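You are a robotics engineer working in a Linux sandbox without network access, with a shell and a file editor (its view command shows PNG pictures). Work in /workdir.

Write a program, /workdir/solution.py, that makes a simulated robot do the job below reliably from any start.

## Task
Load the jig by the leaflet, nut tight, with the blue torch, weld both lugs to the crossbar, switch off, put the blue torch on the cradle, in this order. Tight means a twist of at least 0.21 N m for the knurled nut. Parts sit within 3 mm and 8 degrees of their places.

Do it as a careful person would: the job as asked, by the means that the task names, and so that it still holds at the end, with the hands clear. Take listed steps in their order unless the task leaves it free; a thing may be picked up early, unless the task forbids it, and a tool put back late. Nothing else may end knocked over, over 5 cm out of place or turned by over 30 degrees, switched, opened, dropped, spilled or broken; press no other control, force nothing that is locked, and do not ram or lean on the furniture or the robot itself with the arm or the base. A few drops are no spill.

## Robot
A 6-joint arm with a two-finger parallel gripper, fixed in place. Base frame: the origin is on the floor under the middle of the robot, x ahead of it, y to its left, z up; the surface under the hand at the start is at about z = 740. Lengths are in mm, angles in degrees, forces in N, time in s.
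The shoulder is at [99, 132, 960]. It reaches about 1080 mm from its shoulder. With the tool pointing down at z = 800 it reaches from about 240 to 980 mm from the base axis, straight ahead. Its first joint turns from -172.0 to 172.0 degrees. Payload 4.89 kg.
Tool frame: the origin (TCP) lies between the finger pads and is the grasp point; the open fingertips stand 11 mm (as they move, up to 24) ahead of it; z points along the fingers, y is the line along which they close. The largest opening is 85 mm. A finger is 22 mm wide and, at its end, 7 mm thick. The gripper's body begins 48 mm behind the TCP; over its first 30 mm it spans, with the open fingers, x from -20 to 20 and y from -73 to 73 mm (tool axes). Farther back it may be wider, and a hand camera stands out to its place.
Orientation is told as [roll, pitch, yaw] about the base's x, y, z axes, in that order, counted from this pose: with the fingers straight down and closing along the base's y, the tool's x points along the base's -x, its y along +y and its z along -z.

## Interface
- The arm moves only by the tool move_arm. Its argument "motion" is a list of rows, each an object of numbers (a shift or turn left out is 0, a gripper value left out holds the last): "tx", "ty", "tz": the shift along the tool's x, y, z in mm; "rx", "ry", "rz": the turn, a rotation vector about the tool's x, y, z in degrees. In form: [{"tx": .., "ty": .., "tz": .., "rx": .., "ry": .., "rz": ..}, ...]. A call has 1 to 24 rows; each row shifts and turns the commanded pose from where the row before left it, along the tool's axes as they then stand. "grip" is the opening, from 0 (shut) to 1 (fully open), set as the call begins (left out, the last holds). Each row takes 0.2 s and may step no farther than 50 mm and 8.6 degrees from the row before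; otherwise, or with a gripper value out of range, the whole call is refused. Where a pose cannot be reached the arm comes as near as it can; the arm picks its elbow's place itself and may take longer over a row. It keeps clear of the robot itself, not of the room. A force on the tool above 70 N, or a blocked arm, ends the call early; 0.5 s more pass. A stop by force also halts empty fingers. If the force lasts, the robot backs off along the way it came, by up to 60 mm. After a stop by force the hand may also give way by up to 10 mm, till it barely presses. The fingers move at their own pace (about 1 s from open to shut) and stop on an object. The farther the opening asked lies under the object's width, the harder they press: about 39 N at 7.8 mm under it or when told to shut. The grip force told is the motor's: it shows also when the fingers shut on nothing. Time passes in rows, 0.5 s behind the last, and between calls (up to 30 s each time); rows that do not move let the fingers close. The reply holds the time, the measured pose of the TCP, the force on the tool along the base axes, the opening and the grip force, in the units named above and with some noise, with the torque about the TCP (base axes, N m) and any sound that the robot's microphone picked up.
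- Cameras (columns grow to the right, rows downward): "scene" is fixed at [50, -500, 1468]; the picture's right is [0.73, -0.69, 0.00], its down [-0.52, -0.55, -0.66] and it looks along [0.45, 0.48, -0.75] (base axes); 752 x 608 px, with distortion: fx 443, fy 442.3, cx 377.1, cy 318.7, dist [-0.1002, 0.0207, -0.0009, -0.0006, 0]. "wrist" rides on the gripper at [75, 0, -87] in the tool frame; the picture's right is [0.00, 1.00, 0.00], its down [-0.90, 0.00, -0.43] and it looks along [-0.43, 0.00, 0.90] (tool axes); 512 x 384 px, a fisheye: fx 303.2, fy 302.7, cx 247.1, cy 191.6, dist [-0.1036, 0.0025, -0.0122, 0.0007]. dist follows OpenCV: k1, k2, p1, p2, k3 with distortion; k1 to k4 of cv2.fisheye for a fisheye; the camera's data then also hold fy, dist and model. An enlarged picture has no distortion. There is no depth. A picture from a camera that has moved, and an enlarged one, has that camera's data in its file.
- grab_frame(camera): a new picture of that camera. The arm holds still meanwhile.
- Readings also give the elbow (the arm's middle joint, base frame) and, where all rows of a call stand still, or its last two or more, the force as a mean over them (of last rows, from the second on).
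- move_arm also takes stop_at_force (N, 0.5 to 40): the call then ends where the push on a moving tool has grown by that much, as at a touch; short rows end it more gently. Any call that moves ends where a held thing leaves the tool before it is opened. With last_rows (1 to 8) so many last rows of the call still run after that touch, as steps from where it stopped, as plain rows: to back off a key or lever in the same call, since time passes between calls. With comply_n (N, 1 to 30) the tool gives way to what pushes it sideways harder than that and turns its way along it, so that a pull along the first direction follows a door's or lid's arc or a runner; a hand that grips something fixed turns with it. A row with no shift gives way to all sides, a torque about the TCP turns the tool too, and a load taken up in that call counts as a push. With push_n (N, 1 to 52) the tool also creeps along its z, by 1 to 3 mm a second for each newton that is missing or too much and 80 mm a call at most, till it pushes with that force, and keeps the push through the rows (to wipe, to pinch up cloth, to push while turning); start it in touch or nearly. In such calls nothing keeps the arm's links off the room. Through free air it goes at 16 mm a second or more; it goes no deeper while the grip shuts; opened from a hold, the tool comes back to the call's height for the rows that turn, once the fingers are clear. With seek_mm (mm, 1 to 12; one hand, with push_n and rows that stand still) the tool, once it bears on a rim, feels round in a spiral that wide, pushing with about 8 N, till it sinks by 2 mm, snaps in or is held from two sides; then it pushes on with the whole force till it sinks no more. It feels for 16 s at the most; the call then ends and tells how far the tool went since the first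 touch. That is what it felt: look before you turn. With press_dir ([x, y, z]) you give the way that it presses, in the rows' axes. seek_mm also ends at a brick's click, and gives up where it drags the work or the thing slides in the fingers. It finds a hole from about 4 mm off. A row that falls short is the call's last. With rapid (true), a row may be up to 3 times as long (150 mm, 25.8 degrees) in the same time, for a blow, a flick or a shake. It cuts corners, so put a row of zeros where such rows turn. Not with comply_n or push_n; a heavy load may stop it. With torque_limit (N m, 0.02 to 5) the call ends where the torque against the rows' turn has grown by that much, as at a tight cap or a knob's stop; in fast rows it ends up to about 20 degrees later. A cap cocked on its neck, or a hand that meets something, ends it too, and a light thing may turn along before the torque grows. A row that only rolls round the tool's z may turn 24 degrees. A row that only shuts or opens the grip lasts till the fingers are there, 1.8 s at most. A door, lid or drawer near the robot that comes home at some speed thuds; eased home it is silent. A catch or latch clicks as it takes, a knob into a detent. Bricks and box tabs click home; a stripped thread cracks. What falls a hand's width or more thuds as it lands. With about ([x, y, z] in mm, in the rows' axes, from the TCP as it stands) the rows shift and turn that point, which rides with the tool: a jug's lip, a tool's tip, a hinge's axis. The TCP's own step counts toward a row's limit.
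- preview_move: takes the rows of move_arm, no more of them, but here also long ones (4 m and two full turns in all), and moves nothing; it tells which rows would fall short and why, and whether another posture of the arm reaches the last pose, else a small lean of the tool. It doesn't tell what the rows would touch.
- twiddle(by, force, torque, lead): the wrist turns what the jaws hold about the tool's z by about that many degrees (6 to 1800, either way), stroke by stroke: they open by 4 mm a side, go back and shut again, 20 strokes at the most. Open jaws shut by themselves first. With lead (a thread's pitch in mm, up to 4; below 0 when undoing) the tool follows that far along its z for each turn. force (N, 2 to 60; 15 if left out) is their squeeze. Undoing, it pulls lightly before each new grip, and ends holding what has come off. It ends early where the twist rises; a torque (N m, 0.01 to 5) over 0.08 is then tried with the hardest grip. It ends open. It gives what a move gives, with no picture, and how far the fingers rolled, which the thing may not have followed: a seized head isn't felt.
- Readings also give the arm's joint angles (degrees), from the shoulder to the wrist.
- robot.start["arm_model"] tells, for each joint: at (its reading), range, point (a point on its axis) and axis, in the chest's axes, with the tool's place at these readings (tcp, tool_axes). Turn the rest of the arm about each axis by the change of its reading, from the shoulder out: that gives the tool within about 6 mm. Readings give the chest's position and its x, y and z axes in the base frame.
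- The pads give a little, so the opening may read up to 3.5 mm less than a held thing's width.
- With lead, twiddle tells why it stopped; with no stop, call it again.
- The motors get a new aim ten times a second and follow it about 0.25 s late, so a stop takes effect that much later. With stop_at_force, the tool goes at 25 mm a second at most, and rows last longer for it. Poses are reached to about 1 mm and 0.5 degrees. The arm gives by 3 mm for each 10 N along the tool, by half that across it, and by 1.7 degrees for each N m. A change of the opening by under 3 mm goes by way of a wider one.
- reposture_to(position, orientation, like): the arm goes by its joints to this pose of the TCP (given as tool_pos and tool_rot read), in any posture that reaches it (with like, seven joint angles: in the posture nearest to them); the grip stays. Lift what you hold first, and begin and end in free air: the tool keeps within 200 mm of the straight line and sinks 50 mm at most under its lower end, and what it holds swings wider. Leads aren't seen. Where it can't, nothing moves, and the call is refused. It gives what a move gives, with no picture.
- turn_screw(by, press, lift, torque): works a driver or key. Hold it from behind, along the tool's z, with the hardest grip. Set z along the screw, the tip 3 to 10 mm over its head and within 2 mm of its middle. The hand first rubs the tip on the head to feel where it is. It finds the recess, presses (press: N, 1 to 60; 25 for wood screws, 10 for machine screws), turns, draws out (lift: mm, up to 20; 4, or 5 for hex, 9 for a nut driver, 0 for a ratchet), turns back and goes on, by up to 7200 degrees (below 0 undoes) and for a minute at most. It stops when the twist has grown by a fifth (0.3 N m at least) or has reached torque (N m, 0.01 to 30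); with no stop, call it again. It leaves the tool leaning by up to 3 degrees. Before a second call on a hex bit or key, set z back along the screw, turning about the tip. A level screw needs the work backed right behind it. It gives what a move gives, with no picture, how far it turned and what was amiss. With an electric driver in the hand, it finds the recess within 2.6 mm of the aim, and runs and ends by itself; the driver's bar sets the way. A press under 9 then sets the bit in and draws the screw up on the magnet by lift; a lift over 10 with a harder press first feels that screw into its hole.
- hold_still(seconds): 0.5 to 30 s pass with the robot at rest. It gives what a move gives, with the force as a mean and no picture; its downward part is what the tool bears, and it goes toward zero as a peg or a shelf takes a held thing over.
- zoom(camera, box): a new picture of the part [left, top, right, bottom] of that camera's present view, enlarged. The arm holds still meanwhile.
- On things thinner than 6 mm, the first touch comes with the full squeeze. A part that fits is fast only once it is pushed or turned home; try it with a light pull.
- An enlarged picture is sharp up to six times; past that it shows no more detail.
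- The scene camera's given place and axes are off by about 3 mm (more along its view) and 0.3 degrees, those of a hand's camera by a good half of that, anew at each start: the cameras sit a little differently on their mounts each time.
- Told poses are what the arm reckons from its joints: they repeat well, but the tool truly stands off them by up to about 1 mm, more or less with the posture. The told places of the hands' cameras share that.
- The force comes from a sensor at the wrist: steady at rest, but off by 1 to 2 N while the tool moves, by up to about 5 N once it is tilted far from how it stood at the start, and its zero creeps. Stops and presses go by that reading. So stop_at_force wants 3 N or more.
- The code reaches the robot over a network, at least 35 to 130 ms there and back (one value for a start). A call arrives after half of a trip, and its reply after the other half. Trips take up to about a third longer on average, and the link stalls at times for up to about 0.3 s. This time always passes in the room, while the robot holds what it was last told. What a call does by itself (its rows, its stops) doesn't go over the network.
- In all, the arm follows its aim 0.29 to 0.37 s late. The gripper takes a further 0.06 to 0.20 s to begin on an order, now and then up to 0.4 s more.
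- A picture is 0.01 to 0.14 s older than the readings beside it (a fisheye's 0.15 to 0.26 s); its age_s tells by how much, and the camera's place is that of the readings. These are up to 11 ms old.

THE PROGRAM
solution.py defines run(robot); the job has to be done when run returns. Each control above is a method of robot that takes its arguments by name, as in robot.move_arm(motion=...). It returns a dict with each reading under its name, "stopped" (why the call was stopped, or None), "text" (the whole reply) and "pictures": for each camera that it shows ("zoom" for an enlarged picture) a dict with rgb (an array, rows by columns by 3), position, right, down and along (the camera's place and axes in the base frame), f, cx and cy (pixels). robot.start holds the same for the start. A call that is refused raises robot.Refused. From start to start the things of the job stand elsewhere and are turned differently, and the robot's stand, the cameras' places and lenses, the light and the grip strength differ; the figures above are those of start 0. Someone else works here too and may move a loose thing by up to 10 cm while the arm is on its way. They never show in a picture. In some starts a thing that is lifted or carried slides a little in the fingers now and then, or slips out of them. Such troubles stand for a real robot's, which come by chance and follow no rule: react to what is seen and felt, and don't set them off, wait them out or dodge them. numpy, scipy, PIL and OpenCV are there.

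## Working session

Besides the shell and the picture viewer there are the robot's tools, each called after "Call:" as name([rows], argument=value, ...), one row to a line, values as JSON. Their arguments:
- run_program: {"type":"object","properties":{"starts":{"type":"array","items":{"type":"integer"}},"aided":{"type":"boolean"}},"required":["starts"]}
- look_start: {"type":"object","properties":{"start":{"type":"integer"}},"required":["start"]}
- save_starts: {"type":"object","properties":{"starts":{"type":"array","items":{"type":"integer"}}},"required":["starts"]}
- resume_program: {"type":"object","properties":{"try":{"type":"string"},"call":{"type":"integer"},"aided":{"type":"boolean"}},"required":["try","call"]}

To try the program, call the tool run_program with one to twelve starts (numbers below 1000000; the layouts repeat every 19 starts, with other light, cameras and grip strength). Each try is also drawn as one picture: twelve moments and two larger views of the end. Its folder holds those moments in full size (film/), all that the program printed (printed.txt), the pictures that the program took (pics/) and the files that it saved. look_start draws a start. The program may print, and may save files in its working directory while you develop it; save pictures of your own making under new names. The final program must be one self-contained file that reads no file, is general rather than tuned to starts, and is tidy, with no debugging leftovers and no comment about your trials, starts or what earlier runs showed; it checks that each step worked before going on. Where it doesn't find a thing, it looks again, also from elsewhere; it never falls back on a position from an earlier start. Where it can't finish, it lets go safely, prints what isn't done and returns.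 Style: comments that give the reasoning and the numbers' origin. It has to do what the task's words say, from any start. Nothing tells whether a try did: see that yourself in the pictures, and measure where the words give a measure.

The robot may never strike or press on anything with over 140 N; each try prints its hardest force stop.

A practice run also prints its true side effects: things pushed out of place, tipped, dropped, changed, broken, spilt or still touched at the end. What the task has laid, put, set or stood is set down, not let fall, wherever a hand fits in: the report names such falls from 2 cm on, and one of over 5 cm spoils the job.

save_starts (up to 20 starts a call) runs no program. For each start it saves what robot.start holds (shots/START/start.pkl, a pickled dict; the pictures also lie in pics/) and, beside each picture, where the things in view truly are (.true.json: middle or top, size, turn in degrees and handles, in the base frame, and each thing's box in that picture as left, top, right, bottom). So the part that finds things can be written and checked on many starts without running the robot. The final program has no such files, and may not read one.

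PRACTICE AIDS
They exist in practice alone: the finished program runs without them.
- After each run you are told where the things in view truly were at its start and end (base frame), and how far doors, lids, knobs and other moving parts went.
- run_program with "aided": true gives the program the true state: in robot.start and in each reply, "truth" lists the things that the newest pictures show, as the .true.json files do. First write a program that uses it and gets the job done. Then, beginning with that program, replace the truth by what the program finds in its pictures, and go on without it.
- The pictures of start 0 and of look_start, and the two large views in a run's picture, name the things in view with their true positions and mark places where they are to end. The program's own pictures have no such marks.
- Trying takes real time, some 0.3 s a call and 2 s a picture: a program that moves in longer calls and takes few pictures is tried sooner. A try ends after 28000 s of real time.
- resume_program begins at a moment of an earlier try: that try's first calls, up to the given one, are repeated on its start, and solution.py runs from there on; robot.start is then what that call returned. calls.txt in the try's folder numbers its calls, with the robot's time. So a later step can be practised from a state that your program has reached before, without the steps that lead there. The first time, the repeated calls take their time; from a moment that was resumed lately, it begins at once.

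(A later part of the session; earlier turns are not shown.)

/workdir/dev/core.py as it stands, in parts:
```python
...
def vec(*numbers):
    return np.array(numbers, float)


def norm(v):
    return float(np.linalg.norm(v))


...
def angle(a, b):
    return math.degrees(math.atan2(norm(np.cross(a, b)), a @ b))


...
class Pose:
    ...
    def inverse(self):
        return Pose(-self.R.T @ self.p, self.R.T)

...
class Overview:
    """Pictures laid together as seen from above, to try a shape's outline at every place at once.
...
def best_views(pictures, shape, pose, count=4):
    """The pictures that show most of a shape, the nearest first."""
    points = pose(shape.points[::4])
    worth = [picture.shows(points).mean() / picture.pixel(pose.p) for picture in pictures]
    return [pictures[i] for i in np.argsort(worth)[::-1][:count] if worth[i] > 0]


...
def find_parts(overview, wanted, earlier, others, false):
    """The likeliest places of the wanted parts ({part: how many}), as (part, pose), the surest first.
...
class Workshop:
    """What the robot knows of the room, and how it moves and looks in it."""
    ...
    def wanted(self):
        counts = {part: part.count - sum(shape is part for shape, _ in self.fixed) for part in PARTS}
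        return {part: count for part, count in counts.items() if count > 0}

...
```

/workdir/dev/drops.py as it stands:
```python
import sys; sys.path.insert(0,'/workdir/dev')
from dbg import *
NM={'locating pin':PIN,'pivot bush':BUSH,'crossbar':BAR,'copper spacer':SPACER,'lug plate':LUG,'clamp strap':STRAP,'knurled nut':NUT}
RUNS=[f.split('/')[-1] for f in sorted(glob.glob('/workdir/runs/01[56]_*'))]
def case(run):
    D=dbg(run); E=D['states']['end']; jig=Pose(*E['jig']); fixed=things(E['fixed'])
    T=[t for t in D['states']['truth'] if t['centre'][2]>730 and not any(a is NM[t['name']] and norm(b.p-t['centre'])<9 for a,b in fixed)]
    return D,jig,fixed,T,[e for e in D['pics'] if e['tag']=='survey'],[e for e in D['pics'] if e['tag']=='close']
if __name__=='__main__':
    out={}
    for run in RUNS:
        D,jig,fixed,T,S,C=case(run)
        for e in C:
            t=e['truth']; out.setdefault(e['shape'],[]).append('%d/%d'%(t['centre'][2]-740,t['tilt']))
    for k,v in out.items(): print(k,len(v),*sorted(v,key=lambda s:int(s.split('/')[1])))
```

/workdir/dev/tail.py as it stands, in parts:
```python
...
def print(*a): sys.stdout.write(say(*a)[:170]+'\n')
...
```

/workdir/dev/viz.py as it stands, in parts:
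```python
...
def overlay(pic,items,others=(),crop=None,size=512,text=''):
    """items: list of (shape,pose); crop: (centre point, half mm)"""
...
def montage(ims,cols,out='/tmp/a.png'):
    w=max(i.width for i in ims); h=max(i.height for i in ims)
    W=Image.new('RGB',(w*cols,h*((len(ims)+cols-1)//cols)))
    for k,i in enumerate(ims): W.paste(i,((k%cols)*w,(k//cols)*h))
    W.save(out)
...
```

```bash
cd /workdir; export OMP_NUM_THREADS=1; cp dev/core.py /tmp/core_base.py; cat > dev/ev_survey.py <<'EOF'
import sys; sys.path.insert(0,'/workdir/dev')
from drops import *
import time
cv2.setNumThreads(1)
for run in RUNS:
    if len(sys.argv)>1 and not any(a in run for a in sys.argv[1:]): continue
    D,jig,fixed,T,S,C=case(run)
    w=Workshop.__new__(Workshop); w.jig=jig; w.fixed=fixed; w.mirages=[]
    for e in S[-2:]:
        t0=time.time(); ov=Overview(e['load'](),jig((90,0,0)),(310,700),jig.R)
        got=find_parts(ov,w.wanted(),[],fixed,w.seems); out=[]
        for sh,q in got:
            d=min([norm(q.p-t['centre']) for t in T if NM[t['name']] is sh]+[99])
            if d>8: out.append('FP %s%s/%d'%(sh.name[:3],jig.inverse(q.p).astype(int),angle(q.axis,Z)))
        for t in T:
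            if not any(sh is NM[t['name']] and norm(q.p-t['centre'])<8 for sh,q in got): out.append('MISS %s%s/%d'%(NM[t['name']].name[:3],jig.inverse(t['centre']).astype(int),t['tilt']))
        print(run,e['n'],len(T),*out,'| %ds'%(time.time()-t0),flush=True)
EOF
nohup python3 dev/ev_survey.py > /tmp/ev0.txt 2>&1 &
sleep 5; cat /tmp/ev0.txt
```

```text
(no output)
```

Call:
run_program(starts=[112,95,96,97,98,99,100,101,102,103])

```text
start 112: the program ran to its end; ended at 916 s after 387 calls; force stops 0; side effects: none; picture: runs/017_start112/film.png
truly, at the start (base frame, mm): crossbar middle [525.0, -350.0, 760.0], turned -137.0 degrees; locating pin middle [362.0, -463.0, 793.0], turned 98.0 degrees; pivot bush middle [616.0, -371.0, 765.0], turned 50.0 degrees; copper spacer middle [448.0, -832.0, 750.0], turned 62.0 degrees; lug plate middle [187.0, -710.0, 763.0], turned -142.0 degrees; locating pin middle [613.0, -505.0, 777.0], turned 157.0 degrees; pivot bush middle [796.0, -222.0, 765.0], turned -33.0 degrees; copper spacer middle [74.0, -783.0, 750.0], turned -137.0 degrees; lug plate middle [124.0, -759.0, 763.0], turned -142.0 degrees; clamp strap middle [690.0, -343.0, 764.0], turned -135.0 degrees; knurled nut middle [829.0, -275.0, 748.0], turned -69.0 degrees; blue torch middle [373.0, -844.0, 807.0], turned -135.0 degrees; cradle top [354.0, -863.0, 819.0], turned -135.0 degrees; blue lug board middle [206.0, -696.0, 752.0], turned -142.0 degrees
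truly, at the end (base frame, mm): crossbar middle [440.0, -481.0, 782.0], turned -135.0 degrees; locating pin middle [379.0, -421.0, 779.0], turned 68.0 degrees; pivot bush middle [379.0, -421.0, 787.0], turned 95.0 degrees; lug plate middle [376.0, -480.0, 780.0], turned -135.0 degrees; locating pin middle [499.0, -541.0, 779.0], turned 156.0 degrees; pivot bush middle [499.0, -541.0, 787.0], turned -62.0 degrees; lug plate middle [440.0, -544.0, 780.0], turned -135.0 degrees; clamp strap middle [465.0, -454.0, 807.0], turned -135.0 degrees; knurled nut middle [465.0, -454.0, 820.0], turned -19.0 degrees; blue torch middle [372.0, -844.0, 807.0], turned -135.0 degrees; cradle top [354.0, -863.0, 819.0], turned -135.0 degrees; red torch button middle [385.0, -831.0, 856.0], slid to -0.0 (shut 0.0, open 4.0); blue lug board middle [206.0, -696.0, 752.0], turned -142.0 degrees
truly, parts that move: red torch button slides from 0 (shut) to 4 (open) mm: -0 at the start, -0 to 4 on the way, -0 at the end
[349 t840] Once more: the torch doesn't sink into its cradle
[387 t916] The job is done.

start 95: the program ran to its end; ended at 924 s after 408 calls; force stops 0; side effects: none; picture: runs/017_start95/film.png
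truly, at the start (base frame, mm): crossbar middle [681.0, 319.0, 760.0], turned -96.0 degrees; locating pin middle [692.0, 512.0, 789.0], turned 51.0 degrees; pivot bush middle [769.0, 440.0, 750.0], turned -87.0 degrees; copper spacer middle [703.0, -261.0, 750.0], turned 4.0 degrees; lug plate middle [573.0, -177.0, 763.0], turned -73.0 degrees; locating pin middle [549.0, 151.0, 793.0], turned -27.0 degrees; pivot bush middle [481.0, 366.0, 765.0], turned -177.0 degrees; copper spacer middle [771.0, 154.0, 750.0], turned 118.0 degrees; lug plate middle [596.0, -254.0, 763.0], turned -73.0 degrees; clamp strap middle [694.0, 428.0, 764.0], turned -90.0 degrees; knurled nut middle [714.0, 568.0, 754.0], turned -81.0 degrees; blue torch middle [810.0, -134.0, 807.0], turned -90.0 degrees; cradle top [810.0, -160.0, 819.0], turned -90.0 degrees
truly, at the end (base frame, mm): crossbar middle [599.0, 170.0, 782.0], turned -90.0 degrees; locating pin middle [685.0, 170.0, 779.0], turned 20.0 degrees; pivot bush middle [685.0, 170.0, 787.0], turned -8.0 degrees; copper spacer middle [645.0, 127.0, 766.0], turned 34.0 degrees; lug plate middle [555.0, 126.0, 780.0], turned -91.0 degrees; locating pin middle [515.0, 170.0, 779.0], turned -57.0 degrees; pivot bush middle [514.0, 170.0, 787.0], turned 153.0 degrees; copper spacer middle [555.0, 127.0, 766.0], turned -4.0 degrees; lug plate middle [645.0, 126.0, 780.0], turned -90.0 degrees; clamp strap middle [601.0, 208.0, 807.0], turned 90.0 degrees; knurled nut middle [600.0, 208.0, 820.0], turned 171.0 degrees; blue torch middle [811.0, -133.0, 807.0], turned -90.0 degrees; cradle top [810.0, -160.0, 819.0], turned -90.0 degrees; red torch button middle [811.0, -113.0, 856.0], slid to -0.0 (shut 0.0, open 4.0); blue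 lug board middle [566.0, -155.0, 752.0], turned -73.0 degrees
truly, parts that move: red torch button slides from 0 (shut) to 4 (open) mm: -0 at the start, -0 to 4 on the way, -0 at the end
[155 t298] Once more: the spacer has been moved
[408 t924] The job is done.

start 96: the program ran to its end; ended at 863 s after 381 calls; force stops 0; side effects: none; picture: runs/017_start96/film.png
truly, at the start (base frame, mm): crossbar middle [567.0, 217.0, 760.0], turned -96.0 degrees; locating pin middle [641.0, 117.0, 793.0], turned 122.0 degrees; pivot bush middle [746.0, 299.0, 765.0], turned 41.0 degrees; copper spacer middle [477.0, -203.0, 750.0], turned -31.0 degrees; lug plate middle [531.0, -249.0, 763.0], turned -99.0 degrees; locating pin middle [448.0, 317.0, 777.0], turned 49.0 degrees; pivot bush middle [462.0, 108.0, 765.0], turned 19.0 degrees; copper spacer middle [631.0, -333.0, 750.0], turned 64.0 degrees; lug plate middle [518.0, -327.0, 763.0], turned -99.0 degrees; clamp strap middle [680.0, 345.0, 764.0], turned -90.0 degrees; knurled nut middle [796.0, 353.0, 748.0], turned 23.0 degrees; blue torch middle [810.0, -234.0, 807.0], turned -90.0 degrees; cradle top [810.0, -260.0, 819.0], turned -90.0 degrees; blue pin board middle [600.0, 380.0, 754.0], turned -90.0 degrees
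truly, at the end (base frame, mm): crossbar middle [601.0, 71.0, 782.0], turned -90.0 degrees; locating pin middle [515.0, 70.0, 779.0], turned 92.0 degrees; pivot bush middle [685.0, 70.0, 787.0], turned 42.0 degrees; copper spacer middle [555.0, 27.0, 766.0], turned -106.0 degrees; lug plate middle [555.0, 26.0, 780.0], turned -90.0 degrees; locating pin middle [685.0, 70.0, 779.0], turned 48.0 degrees; pivot bush middle [515.0, 71.0, 787.0], turned 18.0 degrees; copper spacer middle [645.0, 27.0, 766.0], turned 94.0 degrees; lug plate middle [645.0, 26.0, 780.0], turned -90.0 degrees; clamp strap middle [600.0, 107.0, 807.0], turned -90.0 degrees; knurled nut middle [600.0, 108.0, 820.0], turned 80.0 degrees; blue torch middle [810.0, -234.0, 807.0], turned -90.0 degrees; cradle top [810.0, -260.0, 819.0], turned -90.0 degrees; red torch button middle [809.0, -214.0, 856.0], slid to -0.0 (shut 0.0, open 4.0); blue lug board middle [535.0, -226.0, 752.0], turned -99.0 degrees
truly, parts that move: red torch button slides from 0 (shut) to 4 (open) mm: -0 at the start, -0 to 4 on the way, -0 at the end
[381 t863] The job is done.

start 97: the program ran to its end; ended at 983 s after 438 calls; force stops 0; side effects: none; picture: runs/017_start97/film.png
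truly, at the start (base frame, mm): crossbar middle [690.0, -401.0, 760.0], turned -126.0 degrees; locating pin middle [719.0, -100.0, 789.0], turned -58.0 degrees; pivot bush middle [910.0, -307.0, 765.0], turned -44.0 degrees; copper spacer middle [288.0, -673.0, 762.0], turned 164.0 degrees; lug plate middle [195.0, -700.0, 763.0], turned -155.0 degrees; locating pin middle [621.0, -201.0, 789.0], turned -8.0 degrees; pivot bush middle [685.0, -582.0, 765.0], turned -172.0 degrees; copper spacer middle [552.0, -710.0, 750.0], turned 153.0 degrees; lug plate middle [122.0, -733.0, 763.0], turned -155.0 degrees; clamp strap middle [778.0, -318.0, 764.0], turned -135.0 degrees; knurled nut middle [851.0, -190.0, 751.0], turned 76.0 degrees; blue torch middle [443.0, -844.0, 807.0], turned -135.0 degrees; cradle top [425.0, -863.0, 819.0], turned -135.0 degrees
truly, at the end (base frame, mm): crossbar middle [510.0, -480.0, 782.0], turned -135.0 degrees; locating pin middle [569.0, -540.0, 779.0], turned -89.0 degrees; pivot bush middle [569.0, -540.0, 787.0], turned -43.0 degrees; lug plate middle [447.0, -480.0, 780.0], turned -135.0 degrees; locating pin middle [449.0, -420.0, 779.0], turned -68.0 degrees; pivot bush middle [449.0, -420.0, 787.0], turned -172.0 degrees; lug plate middle [510.0, -543.0, 780.0], turned -135.0 degrees; clamp strap middle [536.0, -454.0, 807.0], turned 45.0 degrees; knurled nut middle [536.0, -454.0, 820.0], turned 117.0 degrees; blue torch middle [444.0, -843.0, 807.0], turned -135.0 degrees; cradle top [425.0, -863.0, 819.0], turned -135.0 degrees; red torch button middle [458.0, -829.0, 856.0], slid to -0.0 (shut 0.0, open 4.0); blue lug board middle [216.0, -690.0, 752.0], turned -155.0 degrees; leaflet middle [814.0, -723.0, 873.0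], turned -122.0 degrees
truly, parts that move: red torch button slides from 0 (shut) to 4 (open) mm: -0 at the start, -0 to 4 on the way, -0 at the end
[32 t80] Once more: the pin isn't where it was seen
[232 t448] Once more: the lug slipped out of the fingers
[438 t983] The job is done.

start 98: the program ran to its end; ended at 1148 s after 512 calls; force stops 0; side effects: none; picture: runs/017_start98/film.png
truly, at the start (base frame, mm): crossbar middle [544.0, -173.0, 760.0], turned -137.0 degrees; locating pin middle [695.0, -320.0, 777.0], turned 91.0 degrees; pivot bush middle [631.0, 20.0, 750.0], turned -136.0 degrees; copper spacer middle [144.0, -477.0, 756.0], turned 18.0 degrees; lug plate middle [226.0, -503.0, 763.0], turned -160.0 degrees; locating pin middle [508.0, -327.0, 793.0], turned -16.0 degrees; pivot bush middle [849.0, -83.0, 765.0], turned -36.0 degrees; copper spacer middle [324.0, -304.0, 750.0], turned -164.0 degrees; lug plate middle [151.0, -531.0, 763.0], turned -160.0 degrees; clamp strap middle [736.0, -202.0, 764.0], turned -138.0 degrees; knurled nut middle [827.0, -224.0, 748.0], turned -122.0 degrees; blue torch middle [408.0, -667.0, 807.0], turned -135.0 degrees; cradle top [389.0, -686.0, 819.0], turned -135.0 degrees; red torch button middle [422.0, -653.0, 856.0], slid to -0.0 (shut 0.0, open 4.0); blue lug board middle [248.0, -495.0, 752.0], turned -160.0 degrees
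truly, at the end (base frame, mm): crossbar middle [474.0, -303.0, 782.0], turned -135.0 degrees; locating pin middle [534.0, -364.0, 779.0], turned 146.0 degrees; pivot bush middle [413.0, -243.0, 787.0], turned -113.0 degrees; copper spacer middle [475.0, -366.0, 766.0], turned 156.0 degrees; lug plate middle [411.0, -303.0, 780.0], turned -134.0 degrees; locating pin middle [413.0, -244.0, 779.0], turned -75.0 degrees; pivot bush middle [534.0, -364.0, 787.0], turned -120.0 degrees; copper spacer middle [411.0, -303.0, 766.0], turned 16.0 degrees; lug plate middle [475.0, -367.0, 780.0], turned -135.0 degrees; clamp strap middle [500.0, -278.0, 807.0], turned -135.0 degrees; knurled nut middle [501.0, -277.0, 820.0], turned -113.0 degrees; blue torch middle [408.0, -667.0, 807.0], turned -135.0 degrees; cradle top [389.0, -686.0, 819.0], turned -135.0 degrees; red torch button middle [421.0, -653.0, 856.0], slid to -0.0 (shut 0.0, open 4.0); blue lug board middle [248.0, -495.0, 752.0], turned -160.0 degrees
truly, parts that move: red torch button slides from 0 (shut) to 4 (open) mm: -0 at the start, -0 to 4 on the way, -0 at the end
[64 t125] Once more: the pin slipped out of the fingers
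[143 t305] Once more: the bush slipped out of the fingers
[252 t522] Once more: the spacer slipped out of the fingers
[307 t626] Once more: the lug slipped out of the fingers
[512 t1148] The job is done.

start 99: the program ran to its end; ended at 993 s after 408 calls; force stops 0; side effects: none; picture: runs/017_start99/film.png
truly, at the start (base frame, mm): crossbar middle [677.0, -301.0, 760.0], turned -130.0 degrees; locating pin middle [815.0, -332.0, 777.0], turned -43.0 degrees; pivot bush middle [864.0, -217.0, 777.0], turned 137.0 degrees; copper spacer middle [236.0, -503.0, 750.0], turned -91.0 degrees; lug plate middle [267.0, -588.0, 763.0], turned -134.0 degrees; locating pin middle [517.0, -364.0, 793.0], turned -148.0 degrees; pivot bush middle [822.0, -141.0, 777.0], turned 171.0 degrees; copper spacer middle [469.0, -549.0, 750.0], turned -144.0 degrees; lug plate middle [212.0, -646.0, 763.0], turned -134.0 degrees; clamp strap middle [787.0, -251.0, 764.0], turned -135.0 degrees; knurled nut middle [960.0, -158.0, 748.0], turned 164.0 degrees; blue torch middle [478.0, -738.0, 807.0], turned -135.0 degrees; cradle top [460.0, -757.0, 819.0], turned -135.0 degrees; blue lug board middle [283.0, -571.0, 752.0], turned -134.0 degrees; red torch button middle [492.0, -724.0, 856.0], slid to -0.0 (shut 0.0, open 4.0)
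truly, at the end (base frame, mm): crossbar middle [545.0, -375.0, 782.0], turned -135.0 degrees; locating pin middle [604.0, -435.0, 779.0], turned -58.0 degrees; pivot bush middle [484.0, -314.0, 787.0], turned 121.0 degrees; copper spacer middle [546.0, -437.0, 766.0], turned -46.0 degrees; lug plate middle [482.0, -374.0, 780.0], turned -135.0 degrees; locating pin middle [484.0, -314.0, 779.0], turned -163.0 degrees; pivot bush middle [604.0, -435.0, 787.0], turned 126.0 degrees; copper spacer middle [482.0, -373.0, 766.0], turned 141.0 degrees; lug plate middle [545.0, -437.0, 780.0], turned -135.0 degrees; clamp strap middle [572.0, -348.0, 807.0], turned -135.0 degrees; knurled nut middle [571.0, -348.0, 820.0], turned 147.0 degrees; blue torch middle [478.0, -737.0, 807.0], turned -135.0 degrees; cradle top [460.0, -757.0, 819.0], turned -135.0 degrees; red torch button middle [492.0, -723.0, 856.0], slid to -0.0 (shut 0.0, open 4.0); blue lug board middle [283.0, -571.0, 752.0], turned -134.0 degrees
truly, parts that move: red torch button slides from 0 (shut) to 4 (open) mm: -0 at the start, -0 to 4 on the way, -0 at the end
[36 t110] Once more: there is no grip on the pin
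[408 t993] The job is done.

start 100: the program ran to its end; ended at 1036 s after 404 calls; force stops 0; side effects: none; picture: runs/017_start100/film.png
truly, at the start (base frame, mm): crossbar middle [748.0, 207.0, 760.0], turned -90.0 degrees; locating pin middle [781.0, 100.0, 793.0], turned -34.0 degrees; pivot bush middle [589.0, 183.0, 765.0], turned 15.0 degrees; copper spacer middle [711.0, -344.0, 750.0], turned -123.0 degrees; lug plate middle [605.0, -228.0, 763.0], turned -96.0 degrees; locating pin middle [686.0, 601.0, 751.0], turned 160.0 degrees; pivot bush middle [712.0, 309.0, 765.0], turned -99.0 degrees; copper spacer middle [719.0, -251.0, 750.0], turned 136.0 degrees; lug plate middle [597.0, -307.0, 763.0], turned -96.0 degrees; clamp strap middle [797.0, 369.0, 764.0], turned -98.0 degrees; knurled nut middle [890.0, 327.0, 748.0], turned -105.0 degrees; blue torch middle [910.0, -234.0, 807.0], turned -90.0 degrees; cradle top [910.0, -260.0, 819.0], turned -90.0 degrees; blue lug board middle [608.0, -205.0, 752.0], turned -96.0 degrees
truly, at the end (base frame, mm): crossbar middle [700.0, 70.0, 782.0], turned -90.0 degrees; locating pin middle [615.0, 70.0, 779.0], turned -65.0 degrees; pivot bush middle [615.0, 70.0, 787.0], turned -30.0 degrees; lug plate middle [655.0, 26.0, 780.0], turned -90.0 degrees; locating pin middle [785.0, 70.0, 779.0], turned 120.0 degrees; pivot bush middle [785.0, 70.0, 787.0], turned -132.0 degrees; lug plate middle [745.0, 26.0, 780.0], turned -90.0 degrees; clamp strap middle [700.0, 107.0, 807.0], turned -90.0 degrees; knurled nut middle [700.0, 108.0, 820.0], turned -35.0 degrees; blue torch middle [911.0, -235.0, 807.0], turned -90.0 degrees; cradle top [910.0, -260.0, 819.0],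 turned -90.0 degrees; red torch button middle [911.0, -215.0, 856.0], slid to -0.0 (shut 0.0, open 4.0); blue lug board middle [608.0, -205.0, 752.0], turned -96.0 degrees
truly, parts that move: red torch button slides from 0 (shut) to 4 (open) mm: -0 at the start, -0 to 4 on the way, -0 at the end
[404 t1036] The job is done.

start 101: the program ran to its end; ended at 883 s after 381 calls; force stops 0; side effects: none; picture: runs/017_start101/film.png
truly, at the start (base frame, mm): crossbar middle [595.0, -218.0, 760.0], turned 46.0 degrees; locating pin middle [524.0, -370.0, 793.0], turned 13.0 degrees; pivot bush middle [859.0, -260.0, 765.0], turned -151.0 degrees; copper spacer middle [158.0, -662.0, 750.0], turned 145.0 degrees; lug plate middle [309.0, -518.0, 763.0], turned -135.0 degrees; locating pin middle [885.0, -65.0, 777.0], turned 34.0 degrees; pivot bush middle [738.0, -127.0, 777.0], turned 35.0 degrees; copper spacer middle [444.0, -541.0, 750.0], turned 74.0 degrees; lug plate middle [253.0, -575.0, 763.0], turned -135.0 degrees; clamp strap middle [757.0, -178.0, 764.0], turned -132.0 degrees; knurled nut middle [885.0, -169.0, 748.0], turned -129.0 degrees; blue torch middle [443.0, -702.0, 807.0], turned -135.0 degrees; cradle top [425.0, -721.0, 819.0], turned -135.0 degrees; blue pin board middle [722.0, -98.0, 754.0], turned -132.0 degrees
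truly, at the end (base frame, mm): crossbar middle [509.0, -338.0, 782.0], turned 45.0 degrees; locating pin middle [449.0, -279.0, 779.0], turned -33.0 degrees; pivot bush middle [569.0, -399.0, 787.0], turned -167.0 degrees; lug plate middle [447.0, -339.0, 780.0], turned -135.0 degrees; locating pin middle [569.0, -399.0, 779.0], turned -11.0 degrees; pivot bush middle [449.0, -279.0, 787.0], turned 20.0 degrees; lug plate middle [510.0, -402.0, 780.0], turned -135.0 degrees; clamp strap middle [536.0, -313.0, 807.0], turned -135.0 degrees; knurled nut middle [536.0, -312.0, 820.0], turned -88.0 degrees; blue torch middle [443.0, -701.0, 807.0], turned -135.0 degrees; cradle top [425.0, -721.0, 819.0], turned -135.0 degrees; blue lug board middle [326.0, -501.0, 752.0], turned -135.0 degrees; red torch button middle [457.0, -688.0, 856.0], slid to -0.0 (shut 0.0, open 4.0)
truly, parts that move: red torch button slides from 0 (shut) to 4 (open) mm: -0 at the start, -0 to 4 on the way, -0 at the end
[381 t882] The job is done.

start 102: the program ran to its end; ended at 933 s after 413 calls; force stops 0; side effects: none; picture: runs/017_start102/film.png
truly, at the start (base frame, mm): crossbar middle [130.0, 589.0, 760.0], turned 135.0 degrees; locating pin middle [127.0, 905.0, 777.0], turned -124.0 degrees; pivot bush middle [122.0, 460.0, 765.0], turned -92.0 degrees; copper spacer middle [543.0, 383.0, 750.0], turned -136.0 degrees; lug plate middle [507.0, 319.0, 763.0], turned -71.0 degrees; locating pin middle [86.0, 694.0, 789.0], turned -109.0 degrees; pivot bush middle [19.0, 552.0, 765.0], turned -175.0 degrees; copper spacer middle [412.0, 612.0, 750.0], turned 102.0 degrees; lug plate middle [533.0, 243.0, 763.0], turned -71.0 degrees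; clamp strap middle [153.0, 773.0, 764.0], turned -58.0 degrees; knurled nut middle [141.0, 850.0, 760.0], turned 23.0 degrees; blue torch middle [632.0, 443.0, 807.0], turned -45.0 degrees; cradle top [651.0, 424.0, 819.0], turned -45.0 degrees; blue pin board middle [67.0, 761.0, 754.0], turned -58.0 degrees
truly, at the end (base frame, mm): crossbar middle [268.0, 509.0, 782.0], turned 135.0 degrees; locating pin middle [328.0, 569.0, 779.0], turned -169.0 degrees; pivot bush middle [208.0, 449.0, 787.0], turned -77.0 degrees; copper spacer middle [331.0, 511.0, 766.0], turned -15.0 degrees; lug plate middle [268.0, 447.0, 780.0], turned -45.0 degrees; locating pin middle [209.0, 449.0, 779.0], turned -138.0 degrees; pivot bush middle [328.0, 569.0, 787.0], turned 126.0 degrees; copper spacer middle [267.0, 447.0, 766.0], turned 132.0 degrees; lug plate middle [332.0, 510.0, 780.0], turned -45.0 degrees; clamp strap middle [241.0, 536.0, 807.0], turned -45.0 degrees; knurled nut middle [242.0, 536.0, 820.0], turned -80.0 degrees; blue torch middle [632.0, 442.0, 807.0], turned -45.0 degrees; cradle top [651.0, 424.0, 819.0], turned -45.0 degrees; red torch button middle [618.0, 456.0, 856.0], slid to -0.0 (shut 0.0, open 4.0); blue lug board middle [500.0, 341.0, 752.0], turned -71.0 degrees
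truly, parts that move: red torch button slides from 0 (shut) to 4 (open) mm: -0 at the start, -0 to 4 on the way, -0 at the end
[136 t260] Once more: the crossbar slipped out of the fingers
[413 t933] The job is done.

start 103: the program ran to its end; ended at 882 s after 384 calls; force stops 0; side effects: none; picture: runs/017_start103/film.png
truly, at the start (base frame, mm): crossbar middle [693.0, 289.0, 760.0], turned -95.0 degrees; locating pin middle [659.0, 149.0, 793.0], turned -14.0 degrees; pivot bush middle [503.0, 444.0, 777.0], turned -177.0 degrees; copper spacer middle [602.0, -56.0, 750.0], turned 36.0 degrees; lug plate middle [541.0, -149.0, 763.0], turned -91.0 degrees; locating pin middle [451.0, 356.0, 777.0], turned -78.0 degrees; pivot bush middle [551.0, 494.0, 777.0], turned -2.0 degrees; copper spacer middle [634.0, -213.0, 750.0], turned 35.0 degrees; lug plate middle [540.0, -229.0, 763.0], turned -91.0 degrees; clamp strap middle [696.0, 428.0, 764.0], turned -84.0 degrees; knurled nut middle [722.0, 554.0, 760.0], turned -67.0 degrees; blue torch middle [810.0, -184.0, 807.0], turned -90.0 degrees; cradle top [810.0, -210.0, 819.0], turned -90.0 degrees; blue lug board middle [541.0, -126.0, 752.0], turned -91.0 degrees; red torch button middle [810.0, -164.0, 856.0], slid to -0.0 (shut 0.0, open 4.0)
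truly, at the end (base frame, mm): crossbar middle [599.0, 120.0, 782.0], turned -90.0 degrees; locating pin middle [515.0, 120.0, 779.0], turned -44.0 degrees; pivot bush middle [514.0, 120.0, 787.0], turned 153.0 degrees; lug plate middle [555.0, 76.0, 780.0], turned -90.0 degrees; locating pin middle [685.0, 120.0, 779.0], turned -108.0 degrees; pivot bush middle [684.0, 120.0, 787.0], turned -31.0 degrees; copper spacer middle [645.0, 77.0, 766.0], turned 65.0 degrees; lug plate middle [645.0, 76.0, 780.0], turned -90.0 degrees; clamp strap middle [600.0, 159.0, 807.0], turned 90.0 degrees; knurled nut middle [600.0, 158.0, 820.0], turned -158.0 degrees; blue torch middle [811.0, -184.0, 807.0], turned -90.0 degrees; cradle top [810.0, -210.0, 819.0], turned -90.0 degrees; blue lug board middle [541.0, -126.0, 752.0], turned -91.0 degrees; red torch button middle [811.0, -165.0, 856.0], slid to -0.0 (shut 0.0, open 4.0)
truly, parts that move: red torch button slides from 0 (shut) to 4 (open) mm: -0 at the start, -0 to 4 on the way, -0 at the end
[384 t882] The job is done.
```

```bash
cd /workdir; cat /tmp/ev0.txt | cut -c1-230; grep -h "bead" runs/017_*/log.txt | sed 's/.*bead//' | tr -d '[]' | tr ' ' '\n' | grep . | sort -n | head -5 | tr '\n' ' '; grep -h cpu runs/017_*/log.txt | tr '\n' ' '
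```

```text
015_start19 270 6 | 9s
015_start19 290 6 FP nut[115 385  -8]/0 MISS nut[112 386   3]/0 | 10s
015_start20 241 6 FP lug[-100  -16    3]/0 MISS lug[ -84 -363   19]/90 | 10s
015_start20 261 6 MISS spa[  47 -210   -1]/90 MISS lug[ -84 -363   19]/90 | 14s
015_start21 284 6 FP lug[ -68 -383    3]/0 FP lug[101 -13   2]/0 MISS lug[ -69 -382   15]/0 MISS lug[ -67 -376    7]/0 | 10s
015_start21 304 6 FP lug[ -68 -384    3]/0 FP lug[100   7   3]/0 MISS lug[ -69 -382   15]/0 MISS lug[ -67 -376    7]/0 | 10s
015_start22 395 4 | 8s
015_start22 415 4 | 8s
015_start24 275 6 FP lug[ -54 -109    2]/0 MISS lug[-108 -385    9]/26 | 9s
015_start24 295 6 | 10s
015_start26 300 4 FP nut[-32 328  -1]/92 MISS nut[-33 329   9]/90 | 15s
015_start26 320 4 | 15s
015_start29 323 2 | 13s
015_start29 343 2 | 7s
015_start31 292 2 | 7s
015_start31 312 2 | 7s
015_start33 342 6 MISS str[ 76 266  15]/90 | 26s
015_start33 362 6 MISS str[ 76 266  15]/90 | 40s
015_start35 271 4 FP lug[  15 -369  -11]/0 MISS lug[  64 -333   10]/26 MISS str[ 23 178  -3]/90 | 30s
015_start35 291 4 MISS lug[  64 -333   10]/26 MISS str[ 23 178  -3]/90 | 33s
015_start36 231 8 MISS spa[ 252 -236   -6]/0 | 36s
015_start36 251 8 FP spa[ 229 -230    0]/66 MISS spa[ 252 -236   -6]/0 | 26s
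015_start37 212 10 FP nut[-48 329  -8]/176 FP bus[202  31   6]/0 MISS cro[115  46  38]/19 MISS bus[148  98  -6]/90 MISS nut[-47 329   3]/180 | 23s
015_start37 232 10 MISS cro[115  46  38]/19 | 41s
016_start23 143 11 FP bus[ 19 325   7]/0 MISS bus[ 18 326  20]/0 | 28s
016_start23 163 11 FP pin[110 -70  20]/0 MISS pin[ 88 192   0]/86 | 22s
016_start25 142 11 FP bus[ 10 309   7]/0 MISS bus[ 10 311  20]/0 | 16s
016_start25 162 11 FP pin[113 -70  21]/0 MISS pin[130 -37  11]/98 | 14s
016_start27 143 11 FP bus[-50 374   8]/0 FP cro[96 71 20]/1 MISS cro[96 70 36]/18 MISS bus[-48 373  21]/0 | 18s
016_start27 163 11 FP nut[124 434  -7]/0 FP bus[-48 373   8]/1 MISS cro[96 70 36]/18 MISS bus[-48 373  21]/0 MISS nut[121 431   4]/0 | 18s
016_start28 158 9 FP bus[-36 119  -6]/89 MISS bus[199 318  -6]/90 MISS str[ 27 170  28]/0 | 21s
016_start28 178 9 FP bus[-85 167   7]/0 MISS cro[ -1 158   3]/0 MISS bus[199 318  -6]/90 MISS str[ 27 170  28]/0 | 17s
016_start30 165 8 FP bus[-102   86    8]/0 MISS nut[ 83 161  32]/0 | 24s
016_start30 185 8 FP bus[115 -59   8]/90 MISS nut[ 83 161  32]/0 | 23s
016_start32 142 11 FP str[ 25  76 -10]/0 MISS str[31 74 12]/90 | 16s
016_start32 162 11 MISS pin[127 -96  -3]/100 MISS str[31 74 12]/90 | 22s
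016_start34 144 10 FP bus[-99  86  22]/0 FP pin[  31 -405   21]/0 MISS cro[85 82 45]/23 MISS pin[ 72 106   4]/118 | 31s
016_start34 164 10 FP bus[116 -60   7]/90 MISS cro[85 82 45]/23 MISS pin[ 72 106   4]/118 | 21s
016_start38 130 11 FP pin[ 89 343  23]/0 FP bus[-136   79    8]/84 MISS pin[-106 -188   -3]/100 MISS bus[-141   77    2]/115 MISS str[ 44 143  29]/0 | 23s
016_start38 150 11 FP pin[ 90 341  23]/0 FP bus[116 -58   8]/90 MISS pin[-106 -188   -3]/100 MISS bus[-141   77    2]/115 MISS str[ 44 143  29]/0 MISS nut[336 298   0]/90 | 25s
016_start40 143 11 FP cro[128  71  17]/2 MISS cro[128  73  37]/18 | 18s
016_start40 163 11 MISS cro[128  73  37]/18 | 17s
016_start41 142 11 FP bus[-83 323  -6]/103 MISS bus[-80 323   5]/91 | 23s
016_start41 162 11 FP pin[113 -69  36]/0 MISS pin[  6 -42  12]/100 | 13s
016_start43 144 11 FP bus[ 6 88 -6]/91 MISS cro[89 77 45]/22 MISS bus[-10 214  -5]/90 | 16s
016_start43 164 11 MISS cro[89 77 45]/22 | 18s
016_start55 143 10 FP str[ 15 104 -11]/0 FP pin[ -21 -410   21]/0 MISS str[ 17 111  -4]/90 | 17s
016_start55 163 10 MISS str[ 17 111  -4]/90 | 20s
0.27 0.27 0.27 0.27 0.27 [404 t1036] cpu 141 [381 t882] cpu 56 [413 t933] cpu 75 [384 t882] cpu 65 [387 t916] cpu 61 [408 t924] cpu 81 [381 t863] cpu 57 [438 t983] cpu 98 [512 t1148] cpu 134 [408 t993] cpu 128 
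```

```bash
cd /workdir; grep -B14 -A22 "doesn't sink" runs/017_start112/log.txt | cut -c1-200; grep -h "^\[.*\] torch" runs/017_start112/log.txt
```

```text
  #339 t816 move 24  J[-44.3 -169.2 118.1] rot[ 0.1  0.0 -134.9] F[1.4 -0.3 -3.0] T[-0.03, 0.2, 0.03] op29.9 g22  
  #340 t822 move 24  J[-69.0 -185.0 136.5] rot[ 0.5  0.0 -135.1] F[0.9 0.7 -3.6] T[-0.1, 0.08, -0.01] op29.9 g23  
  #341 t824 move 4 {'stop_at_force': 15} J[-69.1 -184.8 172.8] rot[ 0.5  0.1 -135.1] F[0.7 0.1 -4.0] T[-0.02, 0.03, 0.0] op29.9 g23  
  #342 t826 move 5  J[-128.4 -151.6 194.7] rot[ 0.0  19.6 -135.2] F[-0.1 -0.2 -5.2] T[0.02, -0.14, 0.03] op29.9 g23  
  #343 zoom z92
[343 t826] bead [0.38 0.47 0.64 0.7  0.7  0.66 0.68 0.6 ]
[343 t826] == try_switch_off 
  #344 t829 move 12  J[209.8 -295.5 172.3] rot[ 0.8  0.1 -134.8] F[-0.3 0.1 -4.6] T[0.04, -0.1, -0.04] op29.9 g22  
  #345 zoom z93
[345 t829] hand torch [0.0 -0.0 0.1] [0.1 -0.0 0.0] 0.84
  #346 t833 move 13 {'stop_at_force': 6} J[209.8 -322.2 114.0] rot[ 0.9  -0.6 -134.8] F[0.6 0.0 -3.8] T[0.05, -0.01, -0.04] op29.9 g23  
  #347 t834 move 1  J[209.9 -320.7 114.0] rot[ 0.9  -0.6 -134.8] F[0.9 0.4 -4.3] T[0.0, 0.04, -0.04] op29.9 g23  
  #348 t838 move 19 {'stop_at_force': 8} J[210.0 -321.4  97.2] rot[ 0.7  -0.6 -134.8] F[0.7 0.0 -1.8] T[0.02, 0.04, -0.02] op29.9 g22 stopped in row 17: the force on the tool changed by as much as was
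  #349 t840 move 5 {'stop_at_force': 18} J[209.8 -320.6 121.4] rot[ 1.0  -0.1 -134.9] F[0.6 0.1 -4.8] T[0.02, 0.01, -0.05] op29.9 g23  
[349 t840] Once more: the torch doesn't sink into its cradle
  #350 t843 move 6 {'stop_at_force': 15} J[210.0 -295.8 172.2] rot[ 1.0  -0.1 -134.9] F[0.4 0.0 -4.8] T[0.06, 0.02, -0.06] op29.9 g23  
  #351 t844 move 3  J[209.8 -295.6 172.8] rot[ 1.0  -0.1 -134.9] F[0.4 0.8 -4.3] T[-0.05, 0.03, -0.06] op29.9 g22  
  #352 zoom z94
[352 t844] hand torch [0.3 -0.1 5.5] [-0.1 0.2 0.1] 0.81
  #353 t850 move 12 {'stop_at_force': 6} J[209.2 -321.4 119.5] rot[ 0.7  -0.9 -134.4] F[0.1 0.0 -3.9] T[0.06, -0.04, -0.04] op29.9 g22  
  #354 t851 move 1  J[209.2 -321.4 119.2] rot[ 0.6  -0.8 -135.0] F[0.5 0.3 -3.9] T[0.01, 0.02, -0.02] op29.9 g22  
  #355 t855 move 18 {'stop_at_force': 8} J[210.3 -321.2  97.0] rot[ 0.7  -0.6 -135.0] F[0.3 0.5 -2.6] T[-0.05, 0.02, 0.0] op29.9 g23 stopped in row 18: the force on the tool changed by as much as was 
  #356 t857 move 1 {'grip': 0.64} J[210.3 -321.2  97.0] rot[ 0.7  -0.6 -135.0] F[0.4 0.9 -0.6] T[-0.15, 0.07, -0.01] op54.9 g0  
  #357 t859 move 8 {'stop_at_force': 15} J[210.5 -321.6 136.7] rot[ 0.8  -0.6 -135.0] F[1.2 0.0 -0.8] T[0.02, 0.17, -0.04] op54.9 g0  
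  #358 t862 move 12 {'grip': 1.0} J[167.2 -321.7 314.1] rot[0.2 -5.0 -59.8] F[0.2 -0.5 -1.2] T[0.05, 0.04, -0.03] op85.3 g0  
  #359 zoom z95
  #360 t865 move 7 {'grip': 1.0} J[219.3 -129.0 314.6] rot[0.2 -5.0 -59.8] F[-0.4 -0.6 -0.8] T[0.06, -0.06, -0.01] op85.3 g0  
  #361 zoom z96
[361 t865] torch [210.0 -331.1  80.5] [-0.4 -0.9 0.1]
  #362 t868 move 6 {'grip': 0.0} J[208.5 -282.9 155.2] rot[-0.1 -0.1 -75.2] F[0.4 -0.6 -0.7] T[0.08, 0.06, -0.01] op0.0 g17  
  #363 t869 move 4 {'stop_at_force': 6} J[209.2 -283.4 138.2] rot[-0.2 -0.1 -75.2] F[0.5 -0.5 -0.7] T[0.07, 0.1, -0.02] op0.0 g17  
  #364 t873 move 17 {'stop_at_force': 10} J[209.1 -283.3 123.0] rot[0.3  0.1 -74.8] F[0.2 0.4 2.0] T[-0.01, 0.08, -0.01] op0.0 g12  ['heard: click']
  #365 t875 move 4  J[209.7 -282.1 153.5] rot[0.2  0.2 -74.9] F[0.6 0.4 -1.0] T[-0.05, 0.09, -0.04] op0.0 g16  
[365 t875] == try_put_away 
  #366 t877 move 7 {'grip': 1.0} J[168.0 -320.2 314.8] rot[-0.4 -4.9 -60.3] F[0.1 -0.1 -0.9] T[-0.01, 0.01, -0.02] op84.8 g0  
  #367 zoom z97
  #368 t880 move 7 {'grip': 1.0} J[218.9 -129.2 313.9] rot[0.2 -4.9 -60.0] F[0.1 0.1 -0.6] T[-0.04, 0.0, -0.05] op84.8 g0  
[307 t749] torch [210.1 -330.7  80.0] [-0.1 -0.5 0.2]
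[315 t764] torch [209.7 -330.7  80.7] [-0.2 -0.9 0.1]
[361 t865] torch [210.0 -331.1  80.5] [-0.4 -0.9 0.1]
[369 t880] torch [209.8 -331.5  80.7] [-0.4 -0.9 -0.1]
[386 t914] torch [209.3 -331.8  80.4] [-0.2 -0.7 -0.2]
```

```bash
cd /workdir; for f in runs/01[0137]_*/log.txt; do awk -v f=$f '/^\[.*plan /{plan=$0} /^  #.*move/{p2=p1;p1=$0} /slipped out/{split(p1,a,"J"); split(p2,b,"J"); print f, $5,$6, "from J" substr(b[2],1,22), "to J" substr(a[2],1,22); want=1} want&&/\] exam/{print "      ->",$0; want=0}' $f; done | sed 's/runs.//; s/.log.txt//' ; grep -A3 "isn't where" runs/017_start97/log.txt | head -3| cut -c1-200;  grep -E "^\[" runs/017_start97/log.txt | head -14 | cut -c1-330; grep -E "^\[" runs/017_start99/log.txt | head -18 | cut -c1-330
```

```text
010_start20 the bush from J[146.4 228.9 136.3] ro to J[85.9 -0.2 135.9] rot[
      -> [136 t253] exam bush [110.8 66.6  9.2] tilt 90 0.73
010_start25 the lug from J[-14.4 -262.3  45.3] r to J[-14.6 -262.4 113.9] r
      -> [231 t452] exam lug [-13.8 -347.0  6.1] tilt 0 0.95
011_start38 the pin from J[-50.6 -20.3 102.5] ro to J[-50.9 -20.3 137.6] ro
      -> [63 t124] exam pin [-51.7 -20.2 37.1] tilt 0 0.86
011_start55 the strap from J[79.5 275.1 42.9] rot[ to J[78.6 275.0 82.0] rot[
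      -> [280 t569] exam strap [79.5 274.0  8.2] tilt 0 0.94
017_start102 the crossbar from J[-16.8 154.2 55.2] rot to J[-16.9 154.2 109.7] ro
      -> [159 t306] exam crossbar [-39.1 155.2  4.0] tilt 0 0.86
017_start97 the lug from J[-65.3 -372.1  41.7] r to J[-65.3 -372.2 107.2] r
      -> [257 t487] exam lug [-65.9 -376.9  6.5] tilt 0 0.91
017_start98 the pin from J[169.0 144.5 87.1] rot to J[169.0 144.9 118.0] ro
      -> [88 t174] exam pin [208.6 96.2 -3.7] tilt 97 0.70
017_start98 the bush from J[111.0 420.5 30.0] rot to J[111.1 420.5 58.7] rot
      -> [170 t360] exam bush [111.2 420.2  7.5] tilt 0 0.66
017_start98 the spacer from J[-117.7 -352.5 121.3]  to J[43.5 -46.2 114.4] rot
      -> [276 t566] exam spacer [42.9 -67.5  9.3] tilt 0 0.96
017_start98 the lug from J[-32.7 -310.8  22.5] r to J[-33.7 -311.6  40.8] r
      -> [332 t669] exam lug [-34.7 -316.4  6.4] tilt 0 0.91
[32 t80] Once more: the pin isn't where it was seen
  #33 t86 move 22 {'grip': 1.0} J[27.9 -344.9 315.6] rot[0.1  4.9 -44.9] F[0.1 0.2 -0.7] T[-0.01, 0.02, 0.01] op85.1 g0  
  #34 zoom z17
[0 t0] == find_jig 
[8 t17] cal [509.7 -480.7 756.5] -45.1 [1.5 -0.8 1.6] 0.99
[8 t17] == try_step pin
[28 t42] survey 7 spa[192 -132  -7] cro[71 184  2] spa[-20 -293  6] lug[-95 -454  3] pin[-122 418  36] bus[196 53  8] nut[36 448 -5]/18 bus[160 406  8] str[75 305  5] pin[-123 417  21] lug[-68 -378  4]
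[32 t80] exam pin [-121.5 417.9  33.0] tilt 0 0.19
[32 t80] Once more: the pin isn't where it was seen
[52 t107] survey 7 spa[192 -132  -7] spa[-21 -293  7] str[75 305  7] bus[196 53  8] nut[36 448 -5]/22 cro[71 184  2] pin[-122 417  35] pin[-119 277  36] lug[-66 -377  4] lug[-95 -454  3] bus[160 406  8]
[56 t130] exam pin [-119.1 276.8  33.1] tilt 0 0.90
[56 t130] plan pin c0.0 lean 0>0 op28 [0.0 0.0 29.5] to [-85.0  0.0 23.0]
[66 t148] hand pin [-0.6 0.1 0.6] [-0.0 -0.0 -0.0] 0.93
[76 t166] seat pin [0.1 -0.1 -0.7] [-0.0 0.1 0.0] 0.80
[76 t166] == try_step pin
[80 t172] exam pin [-121.4 417.6  32.5] tilt 0 0.87
[80 t172] plan pin c0.0 lean 0>0 op28 [0.0 0.0 29.5] to [85.0 0.0 23.0]
[0 t0] == find_jig 
[8 t18] cal [545.1 -375.2 757.1] -45.0 [0.5 0.1 -0.2] 0.99
[8 t18] == try_step pin
[28 t45] survey 7 spa[-128 -309  -8] spa[70 -177  -7] pin[-27 -11 35] pin[-27 -12 21] cro[41 146  3] nut[140 448 -9] str[84 259  6] lug[-44 -428  2] bus[31 362 21] lug[-46 -347  3] bus[114 338 21]
[32 t80] exam pin [-27.2 -11.2 37.6] tilt 0 0.86
[36 t110] exam pin [-26.9 -11.3 36.9] tilt 0 0.88
[36 t110] Once more: there is no grip on the pin
[56 t150] survey 7 bus[32 362  7] spa[-128 -309  -9] spa[69 -177  -7] cro[41 146  3] nut[140 447 -8] str[84 259  8] lug[-46 -348  3] lug[-44 -427  2] pin[161 221 21] pin[-27 -11 37] bus[114 338 21]
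[60 t172] exam pin [-27.0 -11.2 37.1] tilt 0 0.86
[60 t172] plan pin c0.0 lean 0>0 op28 [0.0 0.0 29.5] to [-85.0 -0.0 23.0]
[70 t190] hand pin [0.2 0.1 0.0] [-0.1 0.3 0.0] 0.92
[80 t208] seat pin [-0.0 -0.2 -0.3] [-0.0 0.2 -0.0] 0.87
[80 t208] == try_step pin
[84 t215] exam pin [161.2 221.3 20.4] tilt 0 0.89
[84 t215] plan pin c0.0 lean 0>0 op28 [0.0 0.0 29.5] to [85.0 0.0 23.0]
[94 t234] hand pin [-0.5 0.1 0.3] [0.2 0.1 -0.0] 0.86
[104 t253] seat pin [-0.4 -0.2 0.3] [0.2 0.0 -0.0] 0.81
[104 t253] == try_step bush
```

```bash
cd /workdir; export OMP_NUM_THREADS=1; cat > /tmp/t35.py <<'EOF'
import sys; sys.path.insert(0,'/workdir/dev')
from drops import *
ims=[]
def crop(run,name,near):
    D,jig,fixed,T,S,C=case(run)
    t=min((t for t in T if t['name'].split()[-1].startswith(name) or t['name'].startswith(name)),key=lambda t:norm(jig.inverse(t['centre'])[:2]-near))
    P=NM[t['name']]; c=vec(*t['centre'])
    e=[e for e in C if norm(vec(*e['truth']['centre'])-c)<2]
    pics=e[0]['load']() if e else best_views(S[-1]['load'](),P,Pose(c),1)
    return overlay(pics[0],[],crop=(c,P.radius+28),size=250,text='%s %s/%d'%(run[-7:],P.name,t['tilt']))
for a in [('015_start20','lug',(-84,-363)),('015_start24','lug',(-108,-385)),('015_start35','lug',(64,-333)),('015_start21','lug',(-69,-382)),('015_start33','strap',(76,266)),('015_start35','strap',(23,178)),('016_start32','strap',(31,74)),('016_start38','strap',(44,143)),('015_start37','cross',(115,46)),('016_start34','cross',(85,82)),('016_start27','cross',(96,70)),('016_start28','bush',(199,318)),('016_start34','pin',(72,106)),('016_start38','pin',(-106,-188)),('016_start38','bush',(-141,77)),('015_start36','spacer',(252,-236)),('016_start23','pin',(88,192)),('016_start25','pin',(130,-37)),('016_start41','pin',(6,-42)),('016_start43','bush',(-10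,214)),('016_start32','pin',(127,-96)),('015_start37','bush',(148,98)),('016_start38','nut',(336,298)),('015_start37','nut',(-47,329))]:
    ims.append(crop(*a))
montage(ims,6)
EOF
python3 /tmp/t35.py
```

```text
(no output)
```

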